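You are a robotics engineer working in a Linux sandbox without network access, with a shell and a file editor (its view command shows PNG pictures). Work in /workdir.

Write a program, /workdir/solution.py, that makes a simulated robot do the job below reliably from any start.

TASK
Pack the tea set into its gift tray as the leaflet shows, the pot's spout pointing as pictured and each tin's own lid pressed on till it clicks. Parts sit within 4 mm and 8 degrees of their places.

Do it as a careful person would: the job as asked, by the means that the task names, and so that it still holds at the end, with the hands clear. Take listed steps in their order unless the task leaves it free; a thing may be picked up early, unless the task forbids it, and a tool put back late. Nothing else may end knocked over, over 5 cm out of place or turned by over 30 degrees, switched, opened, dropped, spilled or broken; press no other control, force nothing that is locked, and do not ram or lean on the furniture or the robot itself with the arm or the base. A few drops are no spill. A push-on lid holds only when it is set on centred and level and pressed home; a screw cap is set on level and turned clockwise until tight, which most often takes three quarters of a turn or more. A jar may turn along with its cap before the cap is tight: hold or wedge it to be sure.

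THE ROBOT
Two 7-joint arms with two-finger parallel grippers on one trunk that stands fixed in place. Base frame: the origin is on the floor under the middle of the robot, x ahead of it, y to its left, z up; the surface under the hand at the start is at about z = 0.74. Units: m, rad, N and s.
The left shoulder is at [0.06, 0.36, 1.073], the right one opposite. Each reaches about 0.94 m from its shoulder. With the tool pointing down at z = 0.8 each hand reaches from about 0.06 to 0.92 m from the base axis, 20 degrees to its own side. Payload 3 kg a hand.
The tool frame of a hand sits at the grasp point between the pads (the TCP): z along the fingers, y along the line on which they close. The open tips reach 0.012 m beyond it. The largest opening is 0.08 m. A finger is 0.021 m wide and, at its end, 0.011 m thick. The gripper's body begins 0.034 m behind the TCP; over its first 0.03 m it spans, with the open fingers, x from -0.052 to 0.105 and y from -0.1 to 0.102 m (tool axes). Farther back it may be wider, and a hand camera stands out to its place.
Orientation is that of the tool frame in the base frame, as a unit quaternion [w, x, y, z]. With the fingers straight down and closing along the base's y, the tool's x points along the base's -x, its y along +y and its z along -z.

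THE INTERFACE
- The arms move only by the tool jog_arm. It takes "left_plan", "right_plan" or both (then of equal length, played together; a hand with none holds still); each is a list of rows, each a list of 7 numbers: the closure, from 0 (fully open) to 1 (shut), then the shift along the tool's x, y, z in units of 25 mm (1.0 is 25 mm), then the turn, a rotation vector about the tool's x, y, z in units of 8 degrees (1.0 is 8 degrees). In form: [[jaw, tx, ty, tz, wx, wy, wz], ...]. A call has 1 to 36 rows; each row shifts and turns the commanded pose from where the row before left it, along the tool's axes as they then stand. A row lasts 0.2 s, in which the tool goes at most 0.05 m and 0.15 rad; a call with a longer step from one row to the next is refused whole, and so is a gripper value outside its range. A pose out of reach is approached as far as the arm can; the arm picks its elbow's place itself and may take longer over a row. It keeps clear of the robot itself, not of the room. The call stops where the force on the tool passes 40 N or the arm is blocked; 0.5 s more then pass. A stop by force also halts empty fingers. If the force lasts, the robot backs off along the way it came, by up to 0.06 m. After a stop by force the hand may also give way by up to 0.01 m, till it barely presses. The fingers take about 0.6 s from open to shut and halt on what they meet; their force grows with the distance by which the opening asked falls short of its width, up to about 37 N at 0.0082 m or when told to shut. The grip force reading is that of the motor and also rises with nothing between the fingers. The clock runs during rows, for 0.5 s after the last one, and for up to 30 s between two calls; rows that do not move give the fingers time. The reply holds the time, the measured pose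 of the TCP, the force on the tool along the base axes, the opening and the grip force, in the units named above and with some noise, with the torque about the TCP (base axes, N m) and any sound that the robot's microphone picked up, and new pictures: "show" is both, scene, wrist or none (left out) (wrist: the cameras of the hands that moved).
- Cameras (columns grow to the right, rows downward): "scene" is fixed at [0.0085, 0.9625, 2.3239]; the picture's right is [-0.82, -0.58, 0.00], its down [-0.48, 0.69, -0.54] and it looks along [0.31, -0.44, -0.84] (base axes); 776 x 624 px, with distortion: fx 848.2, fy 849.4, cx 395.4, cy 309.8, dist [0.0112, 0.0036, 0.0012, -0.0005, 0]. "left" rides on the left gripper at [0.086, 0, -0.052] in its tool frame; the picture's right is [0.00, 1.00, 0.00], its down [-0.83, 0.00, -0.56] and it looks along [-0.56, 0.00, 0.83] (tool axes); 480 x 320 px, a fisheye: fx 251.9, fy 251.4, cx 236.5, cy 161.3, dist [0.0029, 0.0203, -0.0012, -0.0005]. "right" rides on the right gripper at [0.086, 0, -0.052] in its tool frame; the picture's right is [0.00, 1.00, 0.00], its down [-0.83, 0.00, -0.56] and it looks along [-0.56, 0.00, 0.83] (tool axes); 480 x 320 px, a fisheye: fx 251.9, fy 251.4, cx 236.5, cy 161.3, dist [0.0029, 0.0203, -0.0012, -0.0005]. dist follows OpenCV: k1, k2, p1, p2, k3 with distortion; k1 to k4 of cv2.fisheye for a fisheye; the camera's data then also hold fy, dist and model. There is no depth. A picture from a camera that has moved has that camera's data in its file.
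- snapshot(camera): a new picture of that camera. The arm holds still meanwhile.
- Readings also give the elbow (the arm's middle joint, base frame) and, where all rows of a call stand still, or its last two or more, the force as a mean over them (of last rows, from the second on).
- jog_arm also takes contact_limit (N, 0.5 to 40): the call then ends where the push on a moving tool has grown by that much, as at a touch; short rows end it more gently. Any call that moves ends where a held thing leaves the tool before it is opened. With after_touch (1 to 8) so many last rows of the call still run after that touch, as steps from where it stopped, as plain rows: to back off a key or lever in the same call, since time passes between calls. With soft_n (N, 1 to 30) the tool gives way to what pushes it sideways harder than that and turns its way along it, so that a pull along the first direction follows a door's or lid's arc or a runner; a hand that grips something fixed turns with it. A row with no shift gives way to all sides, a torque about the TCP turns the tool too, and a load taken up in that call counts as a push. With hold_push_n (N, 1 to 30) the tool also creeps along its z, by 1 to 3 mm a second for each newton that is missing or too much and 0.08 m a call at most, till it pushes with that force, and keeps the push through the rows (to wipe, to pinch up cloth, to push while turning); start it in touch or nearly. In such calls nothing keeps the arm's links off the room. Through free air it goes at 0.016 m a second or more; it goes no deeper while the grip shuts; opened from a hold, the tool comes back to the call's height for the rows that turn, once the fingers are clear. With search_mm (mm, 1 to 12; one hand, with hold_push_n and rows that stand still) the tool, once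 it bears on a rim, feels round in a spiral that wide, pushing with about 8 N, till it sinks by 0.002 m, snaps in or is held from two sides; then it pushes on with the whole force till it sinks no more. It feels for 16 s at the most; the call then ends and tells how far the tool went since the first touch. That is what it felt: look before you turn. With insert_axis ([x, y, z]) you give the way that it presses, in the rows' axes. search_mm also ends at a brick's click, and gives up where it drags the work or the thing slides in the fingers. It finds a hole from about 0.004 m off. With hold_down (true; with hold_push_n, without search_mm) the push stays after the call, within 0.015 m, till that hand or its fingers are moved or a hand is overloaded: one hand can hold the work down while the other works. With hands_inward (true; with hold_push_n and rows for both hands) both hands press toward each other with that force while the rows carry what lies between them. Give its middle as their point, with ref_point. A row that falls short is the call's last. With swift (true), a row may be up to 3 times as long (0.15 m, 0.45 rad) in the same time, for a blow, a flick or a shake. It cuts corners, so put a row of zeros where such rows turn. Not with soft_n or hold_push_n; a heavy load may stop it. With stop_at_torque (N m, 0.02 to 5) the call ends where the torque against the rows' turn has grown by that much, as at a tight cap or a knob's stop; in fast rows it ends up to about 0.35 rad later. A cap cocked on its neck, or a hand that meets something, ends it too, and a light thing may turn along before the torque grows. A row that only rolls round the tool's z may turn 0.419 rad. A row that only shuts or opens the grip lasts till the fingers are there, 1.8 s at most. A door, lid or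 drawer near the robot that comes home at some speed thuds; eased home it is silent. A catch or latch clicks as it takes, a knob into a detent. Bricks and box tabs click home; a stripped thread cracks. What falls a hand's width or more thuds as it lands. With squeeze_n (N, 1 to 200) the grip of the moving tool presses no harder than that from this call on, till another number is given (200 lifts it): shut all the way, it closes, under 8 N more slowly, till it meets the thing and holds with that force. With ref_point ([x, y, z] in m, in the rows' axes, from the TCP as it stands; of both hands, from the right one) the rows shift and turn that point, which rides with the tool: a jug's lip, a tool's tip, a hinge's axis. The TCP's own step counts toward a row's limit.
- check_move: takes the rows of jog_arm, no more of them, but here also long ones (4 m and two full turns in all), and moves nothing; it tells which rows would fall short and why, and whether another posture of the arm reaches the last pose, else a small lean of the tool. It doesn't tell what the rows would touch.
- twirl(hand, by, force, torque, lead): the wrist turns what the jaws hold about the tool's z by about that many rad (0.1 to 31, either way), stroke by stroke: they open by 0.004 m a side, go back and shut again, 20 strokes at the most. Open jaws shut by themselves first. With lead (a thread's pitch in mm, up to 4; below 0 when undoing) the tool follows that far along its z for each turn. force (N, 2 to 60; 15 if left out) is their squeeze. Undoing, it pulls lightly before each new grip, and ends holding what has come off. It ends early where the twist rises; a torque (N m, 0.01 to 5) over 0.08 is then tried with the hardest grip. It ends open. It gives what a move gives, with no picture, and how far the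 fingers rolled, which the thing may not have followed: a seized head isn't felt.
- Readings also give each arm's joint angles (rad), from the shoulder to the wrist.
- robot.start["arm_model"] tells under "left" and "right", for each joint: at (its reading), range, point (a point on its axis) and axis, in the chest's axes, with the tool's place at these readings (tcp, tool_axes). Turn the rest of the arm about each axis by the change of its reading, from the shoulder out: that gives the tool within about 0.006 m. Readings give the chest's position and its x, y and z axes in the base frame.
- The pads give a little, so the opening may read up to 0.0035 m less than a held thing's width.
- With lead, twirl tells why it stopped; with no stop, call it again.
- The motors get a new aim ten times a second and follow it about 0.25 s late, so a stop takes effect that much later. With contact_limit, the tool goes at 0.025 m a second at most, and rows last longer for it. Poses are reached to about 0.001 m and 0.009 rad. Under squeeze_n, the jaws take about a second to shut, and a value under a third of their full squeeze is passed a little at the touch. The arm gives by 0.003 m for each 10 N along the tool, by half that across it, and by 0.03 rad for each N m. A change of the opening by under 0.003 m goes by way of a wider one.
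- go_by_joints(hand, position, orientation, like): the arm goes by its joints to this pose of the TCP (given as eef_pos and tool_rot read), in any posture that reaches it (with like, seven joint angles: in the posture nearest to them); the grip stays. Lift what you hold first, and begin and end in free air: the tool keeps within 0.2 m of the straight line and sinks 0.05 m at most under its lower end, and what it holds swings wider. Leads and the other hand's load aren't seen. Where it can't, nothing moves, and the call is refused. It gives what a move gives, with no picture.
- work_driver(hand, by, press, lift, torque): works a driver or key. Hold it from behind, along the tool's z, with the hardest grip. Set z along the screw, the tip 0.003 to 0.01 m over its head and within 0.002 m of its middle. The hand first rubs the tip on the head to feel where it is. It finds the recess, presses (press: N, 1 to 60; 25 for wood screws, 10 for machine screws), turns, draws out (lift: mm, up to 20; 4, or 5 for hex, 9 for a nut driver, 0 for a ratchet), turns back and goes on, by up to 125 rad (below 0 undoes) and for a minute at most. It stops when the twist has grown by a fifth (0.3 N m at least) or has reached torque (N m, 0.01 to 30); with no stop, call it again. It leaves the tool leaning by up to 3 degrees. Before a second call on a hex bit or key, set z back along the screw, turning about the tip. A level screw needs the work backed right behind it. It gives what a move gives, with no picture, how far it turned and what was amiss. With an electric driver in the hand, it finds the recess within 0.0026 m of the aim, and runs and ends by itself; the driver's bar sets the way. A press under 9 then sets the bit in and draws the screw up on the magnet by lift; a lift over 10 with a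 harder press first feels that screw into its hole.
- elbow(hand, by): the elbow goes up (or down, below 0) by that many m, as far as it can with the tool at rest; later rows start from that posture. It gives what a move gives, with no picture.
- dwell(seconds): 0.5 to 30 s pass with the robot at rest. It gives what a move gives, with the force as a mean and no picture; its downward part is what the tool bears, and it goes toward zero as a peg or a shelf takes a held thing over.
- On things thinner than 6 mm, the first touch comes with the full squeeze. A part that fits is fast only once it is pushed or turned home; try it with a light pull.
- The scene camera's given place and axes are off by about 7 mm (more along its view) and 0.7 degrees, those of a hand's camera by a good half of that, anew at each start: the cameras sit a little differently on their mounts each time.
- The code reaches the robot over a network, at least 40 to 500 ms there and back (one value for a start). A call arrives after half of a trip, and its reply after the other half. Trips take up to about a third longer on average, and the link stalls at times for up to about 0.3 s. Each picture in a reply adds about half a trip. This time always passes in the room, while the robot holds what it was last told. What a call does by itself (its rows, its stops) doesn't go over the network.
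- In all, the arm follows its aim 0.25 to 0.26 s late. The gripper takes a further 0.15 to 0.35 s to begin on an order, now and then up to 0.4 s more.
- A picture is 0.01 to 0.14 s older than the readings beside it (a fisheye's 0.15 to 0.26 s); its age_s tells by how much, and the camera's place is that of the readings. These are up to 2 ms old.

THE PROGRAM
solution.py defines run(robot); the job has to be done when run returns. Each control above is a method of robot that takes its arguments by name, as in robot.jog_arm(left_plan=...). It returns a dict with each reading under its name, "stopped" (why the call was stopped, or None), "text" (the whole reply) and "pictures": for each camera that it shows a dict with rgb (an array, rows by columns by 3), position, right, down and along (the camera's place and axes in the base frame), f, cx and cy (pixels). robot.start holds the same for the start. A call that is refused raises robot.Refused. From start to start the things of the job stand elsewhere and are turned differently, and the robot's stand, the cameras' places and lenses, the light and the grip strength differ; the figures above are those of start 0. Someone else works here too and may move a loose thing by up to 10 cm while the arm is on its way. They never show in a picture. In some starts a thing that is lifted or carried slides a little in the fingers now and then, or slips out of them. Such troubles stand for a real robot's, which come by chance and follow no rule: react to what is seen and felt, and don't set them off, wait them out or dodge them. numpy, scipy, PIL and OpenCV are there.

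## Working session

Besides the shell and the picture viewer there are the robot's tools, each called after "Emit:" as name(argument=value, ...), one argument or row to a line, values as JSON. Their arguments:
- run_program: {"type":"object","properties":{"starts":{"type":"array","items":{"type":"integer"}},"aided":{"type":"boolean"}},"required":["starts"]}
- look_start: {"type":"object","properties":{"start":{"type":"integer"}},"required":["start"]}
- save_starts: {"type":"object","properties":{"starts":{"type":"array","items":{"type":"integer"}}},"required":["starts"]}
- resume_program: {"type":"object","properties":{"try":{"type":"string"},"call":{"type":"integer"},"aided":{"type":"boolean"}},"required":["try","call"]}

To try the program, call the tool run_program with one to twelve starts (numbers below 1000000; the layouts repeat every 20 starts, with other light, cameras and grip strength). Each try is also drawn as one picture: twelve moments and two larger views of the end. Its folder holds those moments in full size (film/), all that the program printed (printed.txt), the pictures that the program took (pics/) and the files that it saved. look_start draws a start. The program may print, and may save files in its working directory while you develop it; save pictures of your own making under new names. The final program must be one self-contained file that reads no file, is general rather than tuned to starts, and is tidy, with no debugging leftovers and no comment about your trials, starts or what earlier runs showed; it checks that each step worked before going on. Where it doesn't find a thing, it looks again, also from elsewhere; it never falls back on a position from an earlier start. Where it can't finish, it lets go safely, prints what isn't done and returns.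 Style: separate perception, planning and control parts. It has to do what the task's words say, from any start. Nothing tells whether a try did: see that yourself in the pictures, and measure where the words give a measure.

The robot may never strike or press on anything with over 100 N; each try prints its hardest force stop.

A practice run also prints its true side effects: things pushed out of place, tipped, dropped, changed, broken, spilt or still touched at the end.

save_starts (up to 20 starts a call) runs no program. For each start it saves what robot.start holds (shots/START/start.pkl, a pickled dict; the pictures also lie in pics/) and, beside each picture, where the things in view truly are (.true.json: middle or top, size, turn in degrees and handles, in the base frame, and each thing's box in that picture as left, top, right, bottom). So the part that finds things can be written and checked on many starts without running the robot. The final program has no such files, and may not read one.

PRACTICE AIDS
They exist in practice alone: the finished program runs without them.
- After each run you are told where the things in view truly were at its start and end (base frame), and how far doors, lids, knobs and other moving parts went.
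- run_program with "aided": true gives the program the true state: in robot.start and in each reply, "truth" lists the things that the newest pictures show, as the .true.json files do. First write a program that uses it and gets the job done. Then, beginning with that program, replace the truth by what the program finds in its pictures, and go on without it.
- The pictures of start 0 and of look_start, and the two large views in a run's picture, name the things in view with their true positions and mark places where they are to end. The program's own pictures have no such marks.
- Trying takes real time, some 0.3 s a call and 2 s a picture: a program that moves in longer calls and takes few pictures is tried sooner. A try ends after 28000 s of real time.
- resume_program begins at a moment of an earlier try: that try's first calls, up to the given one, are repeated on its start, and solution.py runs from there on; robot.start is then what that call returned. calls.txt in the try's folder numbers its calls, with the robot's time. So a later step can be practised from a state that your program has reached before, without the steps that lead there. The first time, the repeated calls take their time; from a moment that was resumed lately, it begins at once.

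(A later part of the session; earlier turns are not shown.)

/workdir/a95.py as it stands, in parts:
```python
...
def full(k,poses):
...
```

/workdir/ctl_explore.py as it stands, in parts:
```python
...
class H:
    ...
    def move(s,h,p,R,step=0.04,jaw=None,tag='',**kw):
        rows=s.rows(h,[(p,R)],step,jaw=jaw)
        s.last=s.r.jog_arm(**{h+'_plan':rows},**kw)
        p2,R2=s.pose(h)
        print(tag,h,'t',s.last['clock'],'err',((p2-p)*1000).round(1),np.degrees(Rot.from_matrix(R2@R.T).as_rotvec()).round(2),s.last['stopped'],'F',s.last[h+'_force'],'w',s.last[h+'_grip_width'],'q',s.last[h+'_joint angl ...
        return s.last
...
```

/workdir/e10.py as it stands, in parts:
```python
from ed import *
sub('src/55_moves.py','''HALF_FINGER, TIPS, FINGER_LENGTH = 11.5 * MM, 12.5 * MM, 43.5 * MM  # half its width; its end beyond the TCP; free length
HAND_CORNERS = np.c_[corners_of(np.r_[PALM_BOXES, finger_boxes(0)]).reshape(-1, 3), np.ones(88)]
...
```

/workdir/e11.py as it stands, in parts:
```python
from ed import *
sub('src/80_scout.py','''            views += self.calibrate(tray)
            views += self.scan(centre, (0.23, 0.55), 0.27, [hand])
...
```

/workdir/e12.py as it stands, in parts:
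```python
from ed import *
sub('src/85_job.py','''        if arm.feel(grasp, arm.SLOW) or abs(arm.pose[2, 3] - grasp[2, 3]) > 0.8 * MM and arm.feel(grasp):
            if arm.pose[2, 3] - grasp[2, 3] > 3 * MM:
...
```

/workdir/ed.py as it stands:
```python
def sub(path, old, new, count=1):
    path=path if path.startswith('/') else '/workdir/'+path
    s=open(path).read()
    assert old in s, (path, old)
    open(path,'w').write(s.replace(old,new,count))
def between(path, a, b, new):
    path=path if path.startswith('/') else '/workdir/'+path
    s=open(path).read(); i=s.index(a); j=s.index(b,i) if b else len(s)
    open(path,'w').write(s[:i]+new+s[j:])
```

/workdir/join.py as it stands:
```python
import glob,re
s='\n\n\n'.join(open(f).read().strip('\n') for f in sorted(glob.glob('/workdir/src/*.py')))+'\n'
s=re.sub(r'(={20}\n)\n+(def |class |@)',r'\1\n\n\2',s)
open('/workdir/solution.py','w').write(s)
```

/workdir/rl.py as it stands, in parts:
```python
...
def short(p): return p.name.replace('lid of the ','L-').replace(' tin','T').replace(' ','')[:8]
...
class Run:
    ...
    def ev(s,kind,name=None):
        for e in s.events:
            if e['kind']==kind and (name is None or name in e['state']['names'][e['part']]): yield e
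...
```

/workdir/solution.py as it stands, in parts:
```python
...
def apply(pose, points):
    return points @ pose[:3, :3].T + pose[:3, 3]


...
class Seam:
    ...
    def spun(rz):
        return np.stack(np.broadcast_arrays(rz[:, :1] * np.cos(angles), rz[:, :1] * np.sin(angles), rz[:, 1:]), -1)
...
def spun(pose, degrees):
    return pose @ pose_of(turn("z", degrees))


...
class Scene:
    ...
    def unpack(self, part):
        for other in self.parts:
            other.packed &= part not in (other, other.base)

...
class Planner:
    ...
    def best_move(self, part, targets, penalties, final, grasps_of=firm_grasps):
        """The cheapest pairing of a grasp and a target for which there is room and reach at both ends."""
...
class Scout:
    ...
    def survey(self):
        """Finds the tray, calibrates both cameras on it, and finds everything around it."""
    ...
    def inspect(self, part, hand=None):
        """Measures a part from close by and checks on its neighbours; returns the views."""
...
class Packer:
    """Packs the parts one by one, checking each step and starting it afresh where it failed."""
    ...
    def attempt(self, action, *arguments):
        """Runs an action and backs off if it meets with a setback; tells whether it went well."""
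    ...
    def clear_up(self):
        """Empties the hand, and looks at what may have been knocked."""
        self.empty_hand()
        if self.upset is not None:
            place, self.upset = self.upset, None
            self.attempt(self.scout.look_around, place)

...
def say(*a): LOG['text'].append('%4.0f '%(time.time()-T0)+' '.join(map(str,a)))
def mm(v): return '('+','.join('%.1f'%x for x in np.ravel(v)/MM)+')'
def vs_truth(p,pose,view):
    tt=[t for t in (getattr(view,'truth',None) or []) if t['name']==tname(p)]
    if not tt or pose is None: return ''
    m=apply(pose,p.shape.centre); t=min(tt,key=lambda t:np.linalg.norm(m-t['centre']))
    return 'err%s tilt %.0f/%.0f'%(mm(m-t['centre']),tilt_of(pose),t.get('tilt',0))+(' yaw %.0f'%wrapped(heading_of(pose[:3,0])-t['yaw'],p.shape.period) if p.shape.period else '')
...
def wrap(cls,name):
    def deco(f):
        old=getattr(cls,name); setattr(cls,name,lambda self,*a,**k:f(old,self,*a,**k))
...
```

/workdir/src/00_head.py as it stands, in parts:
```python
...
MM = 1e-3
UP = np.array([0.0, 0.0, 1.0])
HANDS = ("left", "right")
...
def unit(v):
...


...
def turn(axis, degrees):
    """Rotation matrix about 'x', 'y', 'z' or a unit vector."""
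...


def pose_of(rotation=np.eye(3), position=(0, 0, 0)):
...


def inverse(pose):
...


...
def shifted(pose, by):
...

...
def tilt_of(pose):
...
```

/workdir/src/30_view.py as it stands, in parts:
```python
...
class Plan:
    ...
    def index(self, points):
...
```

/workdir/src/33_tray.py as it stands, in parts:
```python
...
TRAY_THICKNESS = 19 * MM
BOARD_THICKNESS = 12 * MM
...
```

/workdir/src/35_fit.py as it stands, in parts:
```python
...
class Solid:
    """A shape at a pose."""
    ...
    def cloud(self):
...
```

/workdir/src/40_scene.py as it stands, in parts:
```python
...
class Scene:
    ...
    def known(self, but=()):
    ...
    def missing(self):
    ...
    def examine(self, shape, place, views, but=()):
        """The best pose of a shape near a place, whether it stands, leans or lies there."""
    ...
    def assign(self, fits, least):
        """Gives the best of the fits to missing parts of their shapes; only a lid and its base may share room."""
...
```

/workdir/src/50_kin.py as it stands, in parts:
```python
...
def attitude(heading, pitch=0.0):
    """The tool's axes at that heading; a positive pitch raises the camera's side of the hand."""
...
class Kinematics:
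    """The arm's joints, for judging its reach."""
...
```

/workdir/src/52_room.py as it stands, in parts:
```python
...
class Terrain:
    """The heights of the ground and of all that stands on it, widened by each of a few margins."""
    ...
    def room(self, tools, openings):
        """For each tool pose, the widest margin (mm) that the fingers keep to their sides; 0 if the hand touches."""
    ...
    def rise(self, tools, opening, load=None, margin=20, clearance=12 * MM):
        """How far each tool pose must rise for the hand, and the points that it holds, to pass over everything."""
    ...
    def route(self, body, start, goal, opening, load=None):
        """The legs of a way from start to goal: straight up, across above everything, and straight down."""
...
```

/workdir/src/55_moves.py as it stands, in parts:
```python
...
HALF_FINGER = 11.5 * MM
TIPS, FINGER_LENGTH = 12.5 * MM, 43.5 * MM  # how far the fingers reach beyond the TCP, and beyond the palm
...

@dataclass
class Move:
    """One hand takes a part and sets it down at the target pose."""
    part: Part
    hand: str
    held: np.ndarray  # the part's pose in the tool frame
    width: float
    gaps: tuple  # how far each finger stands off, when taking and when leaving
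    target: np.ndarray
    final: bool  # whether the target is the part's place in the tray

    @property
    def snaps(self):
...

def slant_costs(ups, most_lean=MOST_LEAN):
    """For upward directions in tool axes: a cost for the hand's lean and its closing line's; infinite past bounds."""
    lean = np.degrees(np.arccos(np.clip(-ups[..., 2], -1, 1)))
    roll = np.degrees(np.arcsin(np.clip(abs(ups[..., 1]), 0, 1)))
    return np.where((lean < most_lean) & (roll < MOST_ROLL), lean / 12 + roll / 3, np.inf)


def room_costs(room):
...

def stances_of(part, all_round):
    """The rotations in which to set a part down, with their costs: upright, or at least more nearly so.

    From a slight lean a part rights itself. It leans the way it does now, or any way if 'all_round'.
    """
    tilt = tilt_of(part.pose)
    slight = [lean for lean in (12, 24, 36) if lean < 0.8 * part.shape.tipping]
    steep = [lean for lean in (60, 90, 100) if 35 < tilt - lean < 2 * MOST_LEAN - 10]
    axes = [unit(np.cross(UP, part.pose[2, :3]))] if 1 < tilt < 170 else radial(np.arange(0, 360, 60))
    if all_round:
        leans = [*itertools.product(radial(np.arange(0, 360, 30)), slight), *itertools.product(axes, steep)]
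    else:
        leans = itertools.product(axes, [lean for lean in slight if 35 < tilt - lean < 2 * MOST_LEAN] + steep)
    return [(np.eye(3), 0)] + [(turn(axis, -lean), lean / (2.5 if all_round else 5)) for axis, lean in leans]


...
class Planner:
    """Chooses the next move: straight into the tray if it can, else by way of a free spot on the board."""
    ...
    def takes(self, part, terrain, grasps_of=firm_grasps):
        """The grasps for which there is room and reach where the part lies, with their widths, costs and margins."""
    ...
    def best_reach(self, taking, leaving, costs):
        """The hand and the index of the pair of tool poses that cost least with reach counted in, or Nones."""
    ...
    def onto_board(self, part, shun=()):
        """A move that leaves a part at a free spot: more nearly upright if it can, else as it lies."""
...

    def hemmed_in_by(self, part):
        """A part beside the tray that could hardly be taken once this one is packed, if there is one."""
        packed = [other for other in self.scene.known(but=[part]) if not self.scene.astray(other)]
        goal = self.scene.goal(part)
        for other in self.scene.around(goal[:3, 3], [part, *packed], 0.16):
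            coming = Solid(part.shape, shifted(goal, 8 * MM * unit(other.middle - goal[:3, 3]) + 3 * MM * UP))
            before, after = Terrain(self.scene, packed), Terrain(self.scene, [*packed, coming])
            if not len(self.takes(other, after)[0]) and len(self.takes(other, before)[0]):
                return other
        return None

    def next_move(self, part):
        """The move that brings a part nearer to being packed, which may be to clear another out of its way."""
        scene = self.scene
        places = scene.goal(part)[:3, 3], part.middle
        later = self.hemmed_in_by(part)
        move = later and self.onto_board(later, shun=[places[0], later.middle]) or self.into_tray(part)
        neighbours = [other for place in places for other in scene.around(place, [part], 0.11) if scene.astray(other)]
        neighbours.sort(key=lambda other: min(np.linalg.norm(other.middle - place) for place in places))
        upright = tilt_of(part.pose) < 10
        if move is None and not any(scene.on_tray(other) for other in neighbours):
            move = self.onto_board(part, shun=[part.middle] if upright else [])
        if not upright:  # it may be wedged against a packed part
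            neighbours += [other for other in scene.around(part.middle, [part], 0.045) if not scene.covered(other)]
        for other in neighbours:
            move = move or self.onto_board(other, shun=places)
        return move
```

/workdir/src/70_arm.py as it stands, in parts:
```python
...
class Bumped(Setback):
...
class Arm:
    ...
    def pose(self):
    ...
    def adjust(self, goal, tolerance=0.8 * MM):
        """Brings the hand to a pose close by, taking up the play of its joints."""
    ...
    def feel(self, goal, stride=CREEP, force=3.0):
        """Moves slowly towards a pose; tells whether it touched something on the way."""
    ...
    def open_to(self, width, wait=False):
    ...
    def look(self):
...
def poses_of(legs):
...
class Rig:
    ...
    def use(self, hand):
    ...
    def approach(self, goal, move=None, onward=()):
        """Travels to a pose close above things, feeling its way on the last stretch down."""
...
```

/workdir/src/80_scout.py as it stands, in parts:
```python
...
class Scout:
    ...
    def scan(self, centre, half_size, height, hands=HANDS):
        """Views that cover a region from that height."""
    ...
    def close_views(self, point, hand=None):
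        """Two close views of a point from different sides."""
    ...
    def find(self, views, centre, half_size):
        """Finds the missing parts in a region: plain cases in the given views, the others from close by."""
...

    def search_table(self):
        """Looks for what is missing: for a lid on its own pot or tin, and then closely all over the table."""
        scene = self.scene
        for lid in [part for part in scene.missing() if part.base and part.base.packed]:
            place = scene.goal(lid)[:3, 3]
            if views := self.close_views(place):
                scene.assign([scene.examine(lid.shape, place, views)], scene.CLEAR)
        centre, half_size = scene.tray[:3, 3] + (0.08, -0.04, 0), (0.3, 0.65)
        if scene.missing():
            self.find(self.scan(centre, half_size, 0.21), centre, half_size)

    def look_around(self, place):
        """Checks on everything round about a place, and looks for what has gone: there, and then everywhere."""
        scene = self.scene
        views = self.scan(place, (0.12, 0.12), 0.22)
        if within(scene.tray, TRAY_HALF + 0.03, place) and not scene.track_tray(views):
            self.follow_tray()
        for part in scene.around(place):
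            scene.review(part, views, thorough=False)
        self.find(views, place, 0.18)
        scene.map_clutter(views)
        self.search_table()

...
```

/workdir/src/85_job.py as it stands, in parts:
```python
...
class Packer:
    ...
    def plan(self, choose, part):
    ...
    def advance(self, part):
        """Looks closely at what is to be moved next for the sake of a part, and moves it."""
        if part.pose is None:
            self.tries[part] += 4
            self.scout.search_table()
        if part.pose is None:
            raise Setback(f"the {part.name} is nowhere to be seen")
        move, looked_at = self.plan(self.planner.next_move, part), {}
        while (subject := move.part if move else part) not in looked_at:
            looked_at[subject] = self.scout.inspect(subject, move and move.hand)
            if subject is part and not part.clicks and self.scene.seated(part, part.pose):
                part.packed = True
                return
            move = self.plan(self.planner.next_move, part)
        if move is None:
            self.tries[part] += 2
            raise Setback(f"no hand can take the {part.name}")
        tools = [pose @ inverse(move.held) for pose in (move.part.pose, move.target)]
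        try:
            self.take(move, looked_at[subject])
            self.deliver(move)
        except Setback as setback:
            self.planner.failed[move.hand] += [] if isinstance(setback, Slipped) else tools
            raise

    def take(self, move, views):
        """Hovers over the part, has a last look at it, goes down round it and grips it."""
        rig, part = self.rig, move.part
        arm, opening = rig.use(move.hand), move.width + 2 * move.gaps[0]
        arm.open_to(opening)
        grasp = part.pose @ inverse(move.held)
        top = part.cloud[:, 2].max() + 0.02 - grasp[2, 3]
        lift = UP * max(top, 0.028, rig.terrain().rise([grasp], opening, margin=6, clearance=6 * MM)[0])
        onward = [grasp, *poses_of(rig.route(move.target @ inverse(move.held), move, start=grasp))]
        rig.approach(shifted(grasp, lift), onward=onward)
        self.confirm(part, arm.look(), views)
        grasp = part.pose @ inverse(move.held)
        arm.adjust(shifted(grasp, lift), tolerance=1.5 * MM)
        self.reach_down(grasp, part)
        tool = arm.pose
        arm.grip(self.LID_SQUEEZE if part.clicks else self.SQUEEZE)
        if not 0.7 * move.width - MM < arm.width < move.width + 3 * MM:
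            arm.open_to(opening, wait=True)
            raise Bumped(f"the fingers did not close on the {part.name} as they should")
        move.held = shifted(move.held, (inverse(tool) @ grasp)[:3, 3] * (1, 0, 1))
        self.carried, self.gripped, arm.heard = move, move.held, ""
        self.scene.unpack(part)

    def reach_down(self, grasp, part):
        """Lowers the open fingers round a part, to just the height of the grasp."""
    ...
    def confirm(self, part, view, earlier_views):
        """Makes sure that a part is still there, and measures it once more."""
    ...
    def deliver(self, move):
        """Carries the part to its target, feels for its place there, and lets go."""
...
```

```bash
cd /workdir && cat > e1.py <<'E'
from ed import *
between('src/80_scout.py','    def search_table(self):','    def look_around(self, place):','''    def search_table(self):
        """Looks for what is missing: for a lid on its own pot or tin, and then closely all over the table."""
        scene, on_bases = self.scene, {}
        for lid in [part for part in scene.missing() if part.base and part.base.packed]:
            place = scene.goal(lid)[:3, 3]
            if views := self.close_views(place):
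                on_bases[lid] = scene.examine(lid.shape, place, views)
        scene.assign(on_bases.values(), scene.CLEAR)
        centre, half_size = scene.tray[:3, 3] + (0.08, -0.04, 0), (0.3, 0.65)
        if scene.missing():
            self.find(self.scan(centre, half_size, 0.21), centre, half_size)
        for lid, fit in on_bases.items():  # a lid hardly stands out from its base: less will do if it is nowhere else
            if lid.pose is None and fit.score > scene.LIKELY and (fit.pose - scene.goal(lid))[2, 3] > -2 * MM:
                lid.pose, lid.score = fit.pose, fit.score

''')
sub('src/55_moves.py','''def slant_costs(ups''','''@dataclass
class Drag:
    """One hand dips its fingertips into the scoop's trough and draws it sideways."""
    part: Part
    hand: str
    tool: np.ndarray  # the tool's pose in the part's frame
    shift: np.ndarray

    WIDTH = 30 * MM  # between the fingers


def slant_costs(ups''')
sub('src/55_moves.py','''def stances_of(part, all_round):''','''def hooks(side):
    """Tool poses in the scoop's frame that lean to one side of it, with the lower edges of the tips in its trough."""
    rotations = [turn("x", -18 * side) @ attitude(heading) for heading in (90, -90)]
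    edges = [rotation @ (-np.sign(rotation[2, 0]) * HALF_FINGER, 0, TIPS) for rotation in rotations]
    return np.array([pose_of(rotation, (0, 5 * MM * side, 6 * MM) - edge) for rotation, edge in zip(rotations, edges)])


def stances_of(part, all_round):''')
sub('src/55_moves.py','''            move = move or self.onto_board(other, shun=places)
        return move
''','''            move = move or self.onto_board(other, shun=places)
        return move or (self.drag_clear(part) if part.shape.long and upright else None)
''')
sub('src/55_moves.py','''    def hemmed_in_by(self, part):''','''    def drag_clear(self, part):
        """The shortest drag after which there is room to grip the scoop, for when it lies close along something."""
        terrain = Terrain(self.scene, self.scene.known(but=[part]))
        for distance, side in itertools.product((25 * MM, 40 * MM, 55 * MM), (1, -1)):
            shift = side * distance * unit(part.pose[:3, 1] * (1, 1, 0))
            moved, tools = Solid(part.shape, shifted(part.pose, shift)), hooks(side)
            under = terrain.heights[2][self.scene.plan.index(np.r_[moved.cloud, moved.cloud - shift / 2])]
            if abs(under - part.pose[2, 3]).max() < 3 * MM and len(self.takes(moved, terrain, pinches)[0]):
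                ends = part.pose @ tools, moved.pose @ tools
                costs = sum(room_costs(terrain.room(poses, np.full(len(poses), Drag.WIDTH))) for poses in ends)
                hand, best = self.best_reach(*ends, costs)
                if hand:
                    return Drag(part, hand, tools[best], shift)
        return None

    def hemmed_in_by(self, part):''')
between('src/85_job.py','        tools = [pose @ inverse(move.held) for pose','        tool = arm.pose\n        arm.grip','''        if isinstance(move, Drag):
            return self.drag(move, looked_at[subject])
        tools = [pose @ inverse(move.held) for pose in (move.part.pose, move.target)]
        try:
            self.take(move, looked_at[subject])
            self.deliver(move)
        except Setback as setback:
            self.planner.failed[move.hand] += [] if isinstance(setback, Slipped) else tools
            raise

    def poise(self, part, tool, opening, views, onward):
        """Hovers over a tool pose given in a part's frame and has a last look at the part; returns the pose."""
        rig, arm = self.rig, self.rig.arm
        arm.open_to(opening)
        goal = part.pose @ tool
        top = part.cloud[:, 2].max() + 0.02 - goal[2, 3]
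        lift = UP * max(top, 0.028, rig.terrain().rise([goal], opening, margin=6, clearance=6 * MM)[0])
        rig.approach(shifted(goal, lift), onward=[goal, *onward])
        self.confirm(part, arm.look(), views)
        goal = part.pose @ tool
        arm.adjust(shifted(goal, lift), tolerance=1.5 * MM)
        return goal

    def drag(self, drag, views):
        """Bears lightly on the scoop with the fingertips in its trough, and draws it aside."""
        arm, part = self.rig.use(drag.hand), drag.part
        tool = self.poise(part, drag.tool, drag.WIDTH, views, onward=[shifted(part.pose @ drag.tool, drag.shift)])
        if not arm.feel(shifted(tool, -2 * MM * UP)) or arm.pose[2, 3] - tool[2, 3] > 7 * MM:
            raise Bumped(f"the fingertips did not find the trough of the {part.name}")
        start = arm.pose
        arm.feel(shifted(start, drag.shift), arm.SLOW, force=12)
        part.pose = shifted(part.pose, (arm.pose - start)[:3, 3] * (1, 1, 0))
        arm.rise(0.045, arm.GUARDED)

    def take(self, move, views):
        """Goes down round a part and grips it."""
        rig, part = self.rig, move.part
        arm, opening = rig.use(move.hand), move.width + 2 * move.gaps[0]
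        onward = poses_of(rig.route(move.target @ inverse(move.held), move, start=part.pose @ inverse(move.held)))
        grasp = self.poise(part, inverse(move.held), opening, views, onward)
        self.reach_down(grasp, part)
''')
sub('src/85_job.py','''            self.tries[part] += 4
''','''            self.tries[part] += 7
''')
E
python e1.py && cat > a103.py <<'E'
from rl import *
import time
r=Run('019_start634'); e=list(r.ev('review','scoop'))[-1]; sc=r.scene(e['state']); p=sc.parts[e['part']]
pl=Planner(sc,{h:Kinematics(r.L['start'],h) for h in HANDS})
def play(p):
    out=[]
    for k in range(6):
        m=pl.next_move(p)
        if m is None: return out+['NONE']
        if isinstance(m,Drag): out.append('drag%s%.0f'%(m.hand[0],np.linalg.norm(m.shift)/MM)); p.pose=shifted(p.pose,m.shift); continue
        a=m.part.pose@inverse(m.held); out.append('%s%s(%.0f/%.0f)'%(short(m.part) if m.part is not p else '','final' if m.final else 'spot',180-tilt_of(a),np.degrees(np.arcsin(a[2,1]))))
        if m.final: return out
        m.part.pose=m.target
    return out+['LOOP']
t0=time.time(); print(play(p),time.time()-t0)
for x,y,yaw in [(x,y,0) for y in (126,133,150,-126,-135) for x in (-140,-60,30,120)]+[(s*204,y,90) for s in(1,-1) for y in(-50,50)]+[(0,137,12),(60,145,-20),(-60,152,30)]:
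    p.pose=sc.tray@pose_of(turn('z',yaw),(x*MM,y*MM,-TRAY_THICKNESS)); t0=time.time(); print(x,y,yaw,*play(p),'%.0fs'%(time.time()-t0),flush=True)
E
timeout 570 python a103.py
```

```text
['dragl25', 'spot(10/-10)', 'final(0/0)'] 3.4075379371643066
-140 126 0 NONE 2s
-60 126 0 NONE 2s
30 126 0 NONE 2s
120 126 0 NONE 2s
-140 133 0 dragl25 spot(10/-10) final(0/0) 5s
-60 133 0 dragl25 spot(10/-10) final(0/0) 5s
30 133 0 dragl25 spot(10/-10) final(0/0) 5s
120 133 0 dragl25 spot(10/-10) final(0/0) 5s
-140 150 0 spot(10/-10) final(0/0) 3s
-60 150 0 spot(10/-10) final(0/0) 3s
30 150 0 spot(10/-10) final(0/0) 2s
120 150 0 spot(10/-10) final(0/0) 3s
-140 -126 0 NONE 2s
-60 -126 0 NONE 2s
30 -126 0 NONE 2s
120 -126 0 NONE 2s
-140 -135 0 NONE 2s
-60 -135 0 NONE 2s
30 -135 0 NONE 2s
120 -135 0 NONE 2s
204 -50 90 NONE 3s
204 50 90 NONE 2s
-204 -50 90 NONE 3s
-204 50 90 NONE 3s
0 137 12 spot(10/10) final(0/0) 3s
60 145 -20 spot(10/-10) final(0/0) 5s
-60 152 30 spot(10/-10) final(0/0) 4s
```

```bash
cd /workdir && python - <<'E'
from ed import *
sub('src/55_moves.py','(0, 5 * MM * side, 6 * MM) - edge) for rotation, edge in zip(rotations, edges)])','MM * np.array([0, 6.5 * side, 6]) - edge)\n                     for rotation, edge in zip(rotations, edges)])')
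s=open('a103.py').read()
i=s.index('for x,y,yaw in'); s=s[:i]+'''for x,y,yaw in [(x,y,0) for y in (126,128,130,-156,-162) for x in (-140,30)]+[(s*x,y,90) for s in(1,-1) for y in(-50,50) for x in (206,209,215)]:
    p.pose=sc.tray@pose_of(turn('z',yaw),(x*MM,y*MM,-TRAY_THICKNESS-(BOARD_THICKNESS if y<-150 else 0))); t0=time.time(); print(x,y,yaw,*play(p),'%.0fs'%(time.time()-t0),flush=True)
'''
open('a103.py','w').write(s)
E
timeout 570 python a103.py
```

```text
['dragl25', 'spot(10/-10)', 'final(0/0)'] 4.2513322830200195
-140 126 0 NONE 2s
30 126 0 NONE 2s
-140 128 0 dragl25 spot(10/-10) final(0/0) 4s
30 128 0 dragl25 spot(10/-10) final(0/0) 4s
-140 130 0 dragl25 spot(10/-10) final(0/0) 4s
30 130 0 dragl25 spot(10/-10) final(0/0) 4s
-140 -156 0 spot(26/9) final(0/0) 2s
30 -156 0 spot(26/9) final(0/0) 2s
-140 -162 0 spot(26/9) final(0/0) 2s
30 -162 0 spot(16/10) final(0/0) 2s
206 -50 90 dragl25 final(0/0) 2s
209 -50 90 dragl25 final(0/0) 1s
215 -50 90 dragl25 final(0/0) 1s
206 50 90 dragl25 spot(10/-10) final(0/0) 3s
209 50 90 dragl25 spot(10/-10) final(0/0) 3s
215 50 90 dragl25 spot(10/-10) final(0/0) 3s
-206 -50 90 dragl25 final(0/0) 1s
-209 -50 90 dragl25 final(0/0) 2s
-215 -50 90 dragl25 final(0/0) 2s
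-206 50 90 dragl25 spot(36/-0) final(0/0) 3s
-209 50 90 dragl25 spot(30/0) final(0/0) 2s
-215 50 90 dragl25 final(0/0) 1s
```

```bash
cd /workdir && cat > drag_tail.py <<'E'
# ---- development only: lay the scoop along the tray to practise the drag
@wrap(Packer,'drag')
def _(old,self,d,views):
    say('   DRAG',d.hand,mm(d.shift)); old(self,d,views); v=self.rig.arm.look(); say('   after drag',vs_truth(d.part,d.part.pose,v)); print('DRAG',mm(d.shift),vs_truth(d.part,d.part.pose,v))
def _test(self):
    DEV['packer']=self
    sc=self.scene=self.scout.survey(); pl=self.planner=Planner(sc,{h:a.body for h,a in self.rig.arms.items()})
    scoop=next(p for p in sc.parts if p.name=='scoop')
    def pack(p):
        for _ in range(6):
            if not p.packed and not self.attempt(self.advance,p): self.clear_up()
    for rep in range(2):
        views=self.scout.inspect(scoop)
        T=Terrain(sc,sc.known([scoop])); cands=[]
        for x,y,yaw,n in [(x,.17,0,(0,-1,0)) for x in np.arange(-.13,.14,.02)]+[(s*.245,y,90,(-s,0,0)) for s in (1,-1) for y in (-.04,0,.04)]:
            g=sc.tray@pose_of(turn('z',yaw),(x,y,-TRAY_THICKNESS)); sh=sc.tray[:3,:3]@np.array(n)*.036
            c=apply(g,scoop.shape.cloud)
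            if abs(T.heights[4][sc.plan.index(np.r_[c,c+sh])]-sc.board_top).max()<MM: cands.append((g,sh))
        done=False
        for g,sh in (cands[::-1] if rep else cands):
            pl.hand,pl.carried=self.rig.arm.hand,None
            m=pl.best_move(scoop,np.array([g,spun(g,180)]),np.zeros(2),False)
            if not m: continue
            tools=hooks(np.sign(m.target[:3,1]@sh)); ends=m.target@tools,shifted(m.target,sh)@tools
            costs=sum(room_costs(T.room(e,np.full(2,Drag.WIDTH))) for e in ends)
            if rep==0 and not np.isfinite(costs).any(): say('costs',costs)
            hand,b=pl.best_reach(*ends,costs)
            if not hand: continue
            self.take(m,views); self.deliver(m); views=self.scout.inspect(scoop,hand)
            tools=hooks(np.sign(scoop.pose[:3,1]@sh)); ends=scoop.pose@tools,shifted(scoop.pose,sh)@tools
            hand,b=pl.best_reach(*ends,np.zeros(2))
            self.drag(Drag(scoop,hand,tools[b],sh),views); done=True; break
        print('laid',done,len(cands),mm(apply(inverse(sc.tray),scoop.middle)))
        for p in sc.parts[:3:2]: pack(p)
        pack(scoop); print('scoop packed',scoop.packed)
        sc.unpack(scoop)
Packer.run=_test
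E
cat build.sh; ./build.sh dev drag_tail.py && python -c "import ast;ast.parse(open('solution.py').read())"
```

```text
#!/bin/bash
# build.sh [dev]  -> solution.py
cd /workdir; python join.py; [ "$1" = dev ] && cat dev_tail.py >> solution.py; [ -n "$2" ] && cat $2 >> solution.py
python -c "exec(open('/workdir/solution.py').read(),{'__name__':'s'})" && wc -l solution.py
2808 solution.py
```

Emit:
run_program(
  starts=[603,604,607,611],
  aided=true,
)

```text
start 603: the program ran to its end; ended at 626 s after 354 calls; force stops 0; side effects: none; picture: runs/020_start603/film.png
truly, at the start (base frame, m): green tasting cup middle [0.397, 0.287, 0.769], turned -99.0 degrees; white tasting cup middle [0.269, 0.444, 0.769], turned -132.0 degrees; blue tasting cup middle [0.53, 0.333, 0.769], turned 130.0 degrees; blue tasting cup middle [0.445, 0.373, 0.769], turned 179.0 degrees; white tasting cup middle [0.315, 0.333, 0.769], turned -90.0 degrees; green tasting cup middle [0.513, 0.41, 0.769], turned -90.0 degrees; small clay pot middle [0.341, -0.385, 0.766], turned 31.0 degrees; small clay pot lid middle [0.576, -0.125, 0.764], turned -74.0 degrees; cream sharing jug middle [0.608, 0.386, 0.778], turned -159.0 degrees; small red tin middle [0.559, -0.028, 0.774], turned 97.0 degrees; small green tin middle [0.492, -0.379, 0.762], turned -146.0 degrees; small black tin middle [0.348, -0.257, 0.774], turned -81.0 degrees; bamboo leaf scoop middle [0.579, 0.083, 0.759], turned 44.0 degrees; clay tortoise middle [0.594, 0.238, 0.768], turned 171.0 degrees; red tin lid middle [0.571, -0.283, 0.759], turned 8.0 degrees; green tin lid middle [0.585, -0.207, 0.759], turned -53.0 degrees
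truly, at the end (base frame, m): green tasting cup middle [0.397, 0.287, 0.769], turned -99.0 degrees; white tasting cup middle [0.269, 0.444, 0.769], turned -132.0 degrees; blue tasting cup middle [0.53, 0.333, 0.769], turned 130.0 degrees; blue tasting cup middle [0.445, 0.373, 0.769], turned 179.0 degrees; white tasting cup middle [0.315, 0.333, 0.769], turned -90.0 degrees; green tasting cup middle [0.513, 0.41, 0.769], turned -90.0 degrees; small clay pot middle [0.449, 0.172, 0.781], turned -90.0 degrees; small clay pot lid middle [0.576, -0.125, 0.764], turned -74.0 degrees; cream sharing jug middle [0.46, 0.078, 0.785], turned -93.0 degrees; small red tin middle [0.559, -0.028, 0.774], turned 97.0 degrees; small green tin middle [0.492, -0.379, 0.762], turned -146.0 degrees; small black tin middle [0.348, -0.257, 0.774], turned -81.0 degrees; bamboo leaf scoop middle [0.39, -0.044, 0.772], turned 90.0 degrees; clay tortoise middle [0.58, 0.077, 0.768], turned -90.0 degrees; red tin lid middle [0.571, -0.283, 0.759], turned 8.0 degrees; green tin lid middle [0.585, -0.207, 0.759], turned -53.0 degrees
DRAG (-36.0,0.1,0.0) err(-3.4,0.6,-0.5) tilt 0/0 yaw 0
laid True 9 (-110.2,132.6,-12.3)
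DRAG (25.0,0.0,0.0) err(2.8,0.1,-0.6) tilt 0/0 yaw 0
scoop packed True
DRAG (-0.0,36.0,0.0) err(-0.5,0.7,-0.2) tilt 0/0 yaw 0
laid True 9 (208.8,-1.7,-12.3)
DRAG (0.0,-25.0,0.0) err(-0.1,-3.4,-0.2) tilt 0/0 yaw 0
scoop packed True
Not packed: lid of the pot, red tin, green tin, black tin, lid of the red tin, lid of the green tin, lid of the black tin, scoop, tortoise, cup 1 (green), cup 2 (white), cup 3 (blue), cup 4 (blue), cup 5 (white), cup 6 (green)
 738 end: cpu 67 s, 82 views

start 604: the program ran to its end; ended at 545 s after 329 calls; force stops 0; side effects: none; picture: runs/020_start604/film.png
truly, at the start (base frame, m): green tasting cup middle [0.599, 0.493, 0.769], turned -35.0 degrees; white tasting cup middle [0.424, 0.593, 0.769], turned -176.0 degrees; blue tasting cup middle [0.729, 0.425, 0.769], turned -175.0 degrees; blue tasting cup middle [0.512, 0.56, 0.769], turned 57.0 degrees; white tasting cup middle [0.519, 0.441, 0.769], turned 66.0 degrees; green tasting cup middle [0.685, 0.584, 0.769], turned 155.0 degrees; small clay pot middle [0.522, -0.144, 0.774], turned 0.0 degrees; small clay pot lid middle [0.759, 0.075, 0.764], turned -42.0 degrees; cream sharing jug middle [0.761, 0.526, 0.778], turned -145.0 degrees; small red tin middle [0.526, -0.225, 0.762], turned 92.0 degrees; small green tin middle [0.748, 0.005, 0.774], turned 101.0 degrees; small black tin middle [0.609, -0.082, 0.774], turned -104.0 degrees; bamboo leaf scoop middle [0.717, 0.213, 0.759], turned -99.0 degrees; clay tortoise middle [0.746, 0.341, 0.768], turned -69.0 degrees; red tin lid middle [0.687, -0.24, 0.747], turned -143.0 degrees; green tin lid middle [0.618, -0.239, 0.747], turned -88.0 degrees
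truly, at the end (base frame, m): green tasting cup middle [0.599, 0.493, 0.769], turned -35.0 degrees; white tasting cup middle [0.424, 0.593, 0.769], turned -176.0 degrees; blue tasting cup middle [0.512, 0.56, 0.769], turned 57.0 degrees; white tasting cup middle [0.519, 0.441, 0.769], turned 66.0 degrees; small clay pot middle [0.601, 0.32, 0.781], turned -90.0 degrees; small clay pot lid middle [0.759, 0.075, 0.764], turned -42.0 degrees; cream sharing jug middle [0.609, 0.227, 0.785], turned -91.0 degrees; small red tin middle [0.526, -0.225, 0.762], turned 92.0 degrees; small green tin middle [0.748, 0.005, 0.774], turned 101.0 degrees; small black tin middle [0.609, -0.082, 0.774], turned -104.0 degrees; bamboo leaf scoop middle [0.54, 0.106, 0.772], turned -90.0 degrees; clay tortoise middle [0.507, -0.069, 0.768], turned -89.0 degrees; red tin lid middle [0.687, -0.24, 0.747], turned -143.0 degrees; green tin lid middle [0.618, -0.239, 0.747], turned -88.0 degrees; black tin lid middle [0.774, -0.201, 0.753], turned 114.0 degrees
DRAG (-36.0,0.1,0.0) err(-1.7,0.2,-1.2) tilt 0/0 yaw -1
laid True 13 (-49.9,134.5,-12.3)
Setback: the fingertips did not find the trough of the scoop
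DRAG (25.0,0.3,0.0) err(14.7,1.4,-0.0) tilt 0/0 yaw -0
scoop packed True
laid False 15 (98.4,-5.2,0.6)
scoop packed True
Not packed: lid of the pot, red tin, green tin, black tin, lid of the red tin, lid of the green tin, lid of the black tin, scoop, tortoise, cup 1 (green), cup 2 (white), cup 3 (blue), cup 4 (blue), cup 5 (white), cup 6 (green)
 647 end: cpu 65 s, 81 views

start 607: the program ran to its end; ended at 382 s after 225 calls; force stops 0; side effects: none; picture: runs/020_start607/film.png
truly, at the start (base frame, m): green tasting cup middle [0.447, 0.333, 0.769], turned -90.0 degrees; white tasting cup middle [0.336, 0.455, 0.769], turned 140.0 degrees; blue tasting cup middle [0.663, 0.45, 0.769], turned 169.0 degrees; blue tasting cup middle [0.607, 0.318, 0.769], turned -16.0 degrees; white tasting cup middle [0.323, 0.284, 0.769], turned 176.0 degrees; green tasting cup middle [0.483, 0.403, 0.769], turned -149.0 degrees; small clay pot middle [0.414, -0.319, 0.774], turned -53.0 degrees; small clay pot lid middle [0.644, -0.102, 0.764], turned -10.0 degrees; cream sharing jug middle [0.554, 0.406, 0.778], turned 88.0 degrees; small red tin middle [0.504, -0.244, 0.774], turned 79.0 degrees; small green tin middle [0.685, -0.3, 0.762], turned 82.0 degrees; small black tin middle [0.632, -0.386, 0.762], turned -45.0 degrees; bamboo leaf scoop middle [0.605, 0.095, 0.759], turned 101.0 degrees; clay tortoise middle [0.332, 0.369, 0.768], turned -30.0 degrees; red tin lid middle [0.609, -0.283, 0.759], turned -88.0 degrees; green tin lid middle [0.438, -0.197, 0.759], turned -90.0 degrees
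truly, at the end (base frame, m): blue tasting cup middle [0.663, 0.45, 0.769], turned 169.0 degrees; blue tasting cup middle [0.607, 0.318, 0.769], turned -16.0 degrees; white tasting cup middle [0.323, 0.284, 0.769], turned 176.0 degrees; small clay pot middle [0.414, -0.319, 0.774], turned -53.0 degrees; small clay pot lid middle [0.644, -0.102, 0.764], turned -10.0 degrees; small red tin middle [0.504, -0.244, 0.774], turned 79.0 degrees; small green tin middle [0.685, -0.3, 0.762], turned 82.0 degrees; small black tin middle [0.632, -0.386, 0.762], turned -45.0 degrees; bamboo leaf scoop middle [0.614, 0.184, 0.759], turned 90.0 degrees; red tin lid middle [0.609, -0.283, 0.759], turned -88.0 degrees; green tin lid middle [0.438, -0.197, 0.759], turned -90.0 degrees; black tin lid middle [0.504, -0.379, 0.747], turned 85.0 degrees; blue napkin middle [0.432, -0.567, 0.754]
Stopping: the fingertips did not find the trough of the scoop
Not packed: pot, lid of the pot, jug, red tin, green tin, black tin, lid of the red tin, lid of the green tin, lid of the black tin, scoop, tortoise, cup 1 (green), cup 2 (white), cup 3 (blue), cup 4 (blue), cup 5 (white), cup 6 (green)
 412 end: cpu 30 s, 68 views

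start 611: the program ran to its end; ended at 232 s after 151 calls; force stops 0; side effects: none; picture: runs/020_start611/film.png
truly, at the start (base frame, m): green tasting cup middle [0.544, 0.446, 0.769], turned -101.0 degrees; white tasting cup middle [0.397, 0.407, 0.769], turned 8.0 degrees; blue tasting cup middle [0.385, 0.54, 0.769], turned 131.0 degrees; blue tasting cup middle [0.317, 0.448, 0.769], turned -148.0 degrees; white tasting cup middle [0.291, 0.552, 0.769], turned 129.0 degrees; green tasting cup middle [0.462, 0.543, 0.769], turned 4.0 degrees; small clay pot middle [0.315, -0.135, 0.774], turned -65.0 degrees; small clay pot lid middle [0.56, 0.076, 0.764], turned 176.0 degrees; cream sharing jug middle [0.55, 0.544, 0.778], turned 6.0 degrees; small red tin middle [0.553, -0.051, 0.774], turned -55.0 degrees; small green tin middle [0.583, -0.131, 0.774], turned -5.0 degrees; small black tin middle [0.452, -0.087, 0.774], turned 60.0 degrees; bamboo leaf scoop middle [0.59, 0.218, 0.759], turned -83.0 degrees; clay tortoise middle [0.634, 0.463, 0.762], turned 127.0 degrees; red tin lid middle [0.628, -0.195, 0.754], turned 110.0 degrees; green tin lid middle [0.359, -0.263, 0.755], turned 4.0 degrees
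truly, at the end (base frame, m): green tasting cup middle [0.544, 0.446, 0.769], turned -101.0 degrees; white tasting cup middle [0.397, 0.407, 0.769], turned 8.0 degrees; blue tasting cup middle [0.385, 0.54, 0.769], turned 131.0 degrees; blue tasting cup middle [0.317, 0.448, 0.769], turned -148.0 degrees; white tasting cup middle [0.291, 0.552, 0.769], turned 129.0 degrees; green tasting cup middle [0.462, 0.543, 0.769], turned 4.0 degrees; small clay pot middle [0.315, -0.135, 0.774], turned -65.0 degrees; small clay pot lid middle [0.56, 0.076, 0.764], turned 176.0 degrees; cream sharing jug middle [0.55, 0.544, 0.778], turned 6.0 degrees; small red tin middle [0.553, -0.051, 0.774], turned -55.0 degrees; small green tin middle [0.583, -0.131, 0.774], turned -5.0 degrees; small black tin middle [0.452, -0.087, 0.774], turned 60.0 degrees; bamboo leaf scoop middle [0.565, 0.286, 0.759], turned -90.0 degrees; clay tortoise middle [0.634, 0.463, 0.762], turned 127.0 degrees; red tin lid middle [0.628, -0.195, 0.754], turned 110.0 degrees; green tin lid middle [0.359, -0.263, 0.755], turned 4.0 degrees
Stopping: the fingertips did not find the trough of the scoop
Not packed: pot, lid of the pot, jug, red tin, green tin, black tin, lid of the red tin, lid of the green tin, lid of the black tin, scoop, tortoise, cup 1 (green), cup 2 (white), cup 3 (blue), cup 4 (blue), cup 5 (white), cup 6 (green)
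 285 end: cpu 28 s, 43 views
```

```bash
cd /workdir && for s in 603 604 607 611; do echo == $s; grep -A7 "   DRAG" runs/020_start$s/dev.txt | grep -v "track\|seated" | cut -c1-170; done
```

```text
== 603
 230    DRAG right (-36.0,0.1,0.0)
 232    elbow right 0.10>0.05 [ 0.3  1.   0.7  1.4 -0.7  1.  -0.4] [ 0.5  0.9  0.4  1.4 -0.4  0.9 -0.6]
 238    refit scoop v36 0.76 moved (-0.4,-0.2,0.0) tilt 0 err(-0.7,-0.3,-0.5) tilt 0/0 yaw 0
 244    feel touched True miss (0.1,0.3,1.6) F [0.4, -0.1, 0.7]
 251    feel touched False miss (-0.7,-0.2,0.8) F [0.9, 0.2, 3.1]
 255    after drag err(-3.4,0.6,-0.5) tilt 0/0 yaw 0
 255 == advance pot
 271    review pot v38 0.74 moved (0.1,0.3,0.0) tilt 53 err(-0.3,-0.3,2.6) tilt 53/52 yaw -0
--
 453    DRAG left (25.0,0.0,0.0)
 461    refit scoop v54 0.71 moved (0.0,-0.0,-0.0) tilt 0 err(1.2,-0.1,-0.6) tilt 0/0 yaw 0
 467    feel touched True miss (-0.1,0.5,1.8) F [0.6, -0.3, 0.2]
 471    TRUTH moved bamboo leaf scoop [0.53  0.164 0.759] [0.553, 0.163, 0.759]
 471    feel touched False miss (-0.4,-0.8,0.9) F [-1.2, 0.2, 2.4]
 476    after drag err(2.8,0.1,-0.6) tilt 0/0 yaw 0
 476 == advance scoop
 487    review scoop v56 0.86 moved (-2.4,-0.1,0.0) tilt 0 err(0.5,-0.0,-0.6) tilt 0/0 yaw -0
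--
 583    DRAG right (-0.0,36.0,0.0)
 587    refit scoop v67 0.75 moved (-0.2,0.2,0.1) tilt 0 err(-1.2,0.6,-0.2) tilt 0/0 yaw 0
 591    feel touched True miss (-0.5,1.1,1.4) F [0.3, 0.7, 0.0]
 595    feel touched False miss (0.7,-0.9,0.3) F [-0.5, -4.6, 6.8]
 599    after drag err(-0.5,0.7,-0.2) tilt 0/0 yaw 0
 599 == advance scoop
 606    elbow left 0.13>0.02 [ 0.  -0.6 -0.8  2.4 -0.4  1.2 -0. ] [-0.7 -0.4 -0.2  2.4 -0.1  1.1 -0.3]
 619    review tortoise v69 0.75 moved (0.7,0.1,0.0) tilt 0 err(1.9,-0.6,0.1) tilt 0/0 yaw -0
--
 668    DRAG right (0.0,-25.0,0.0)
 670    elbow right 0.12>0.07 [-0.9  0.4  1.3  2.7 -0.8  0.5 -0.2] [-0.8  0.2  1.2  2.7 -0.5  0.4 -0.4]
 676    refit scoop v75 0.85 moved (0.0,-0.5,0.1) tilt 0 err(-0.9,-0.7,-0.2) tilt 0/0 yaw 0
 681    feel touched True miss (-0.6,0.0,1.3) F [0.2, 0.3, 1.4]
 685    TRUTH moved bamboo leaf scoop [ 0.393 -0.154  0.76 ] [0.393, -0.176, 0.759]
 685    feel touched False miss (0.8,0.3,1.9) F [0.9, 3.6, 6.8]
 690    after drag err(-0.1,-3.4,-0.2) tilt 0/0 yaw 0
 690 == advance scoop
== 604
 208    DRAG left (-36.0,0.1,0.0)
 215    refit scoop v36 0.79 moved (-0.3,0.2,0.0) tilt 0 err(0.1,-0.0,-1.2) tilt 0/0 yaw 0
 221    feel touched True miss (-1.1,-0.2,3.2) F [-0.3, 0.4, 0.1]
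 227    feel touched False miss (0.2,-0.9,1.6) F [3.5, 0.2, 4.8]
 232    after drag err(-1.7,0.2,-1.2) tilt 0/0 yaw -1
 232 == advance pot
 248    review pot v38 0.74 moved (0.8,0.6,0.2) tilt 0 err(0.5,-0.1,-1.4) tilt 0/0 yaw 0
 249    move pot left final from [ 0.52 -0.14] pitch -0>0 head -40>-130 w 55.1 gaps (7.0,7.0)
--
 438    DRAG left (25.0,0.3,0.0)
 450    refit scoop v56 0.71 moved (0.2,-0.0,0.0) tilt 0 err(0.9,0.5,-0.3) tilt 0/0 yaw -0
 454    feel touched False miss (-0.2,0.3,1.9) F [0.2, 0.4, 0.4]
 454    SETBACK Bumped the fingertips did not find the trough of the scoop
 456 == look_around [0.68 0.25 0.77]
 466    review pot v57 0.76 moved (-0.4,-0.4,-0.0) tilt 0 err(-0.2,0.5,-0.2) tilt 0/0 yaw -1
--
 481    DRAG left (25.0,0.3,0.0)
 491    refit scoop v61 0.72 moved (0.0,-0.0,0.1) tilt 0 err(0.9,0.4,-0.0) tilt 0/0 yaw -0
 496    feel touched True miss (0.7,0.2,2.0) F [-0.7, -0.9, 0.3]
 499    TRUTH moved bamboo leaf scoop [0.681 0.254 0.759] [0.697, 0.254, 0.761]
 499    feel touched False miss (-0.2,0.7,0.2) F [0.5, -0.7, 0.0]
 502    TRUTH moved bamboo leaf scoop [0.697 0.254 0.761] [0.692, 0.254, 0.759]
 503    after drag err(14.7,1.4,-0.0) tilt 0/0 yaw -0
 503 == advance scoop
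== 607
 388    DRAG right (-36.0,0.0,0.0)
 394    refit scoop v67 0.81 moved (-0.2,-0.2,0.0) tilt 0 err(-1.0,0.1,-0.8) tilt 0/0 yaw 0
 399    feel touched False miss (0.8,0.1,1.7) F [-1.3, -0.4, 2.7]
 412    untwist right [-2.7  1.   2.1  2.3 -0.8  1.5  0.3] [-0.9 -0.4  0.   2.4  0.   1.1 -0.4]
 412 end: cpu 30 s, 68 views
== 611
 265    DRAG right (-36.0,-0.1,0.0)
 271    refit scoop v42 0.83 moved (-0.2,-0.3,0.0) tilt 0 err(-0.0,0.7,0.1) tilt 0/0 yaw -0
 276    feel touched False miss (0.7,0.8,1.8) F [1.2, 0.6, 2.9]
 285 end: cpu 28 s, 43 views
```

```bash
cd /workdir && python - <<'E'
from ed import *
sub('src/85_job.py','if not arm.feel(shifted(tool, -2 * MM * UP)) or arm.pose[2, 3] - tool[2, 3] > 7 * MM:','if not arm.feel(shifted(tool, -9 * MM * UP)) or arm.pose[2, 3] - tool[2, 3] > 6 * MM:')
E
./build.sh dev drag_tail.py
```

```text
2808 solution.py
```

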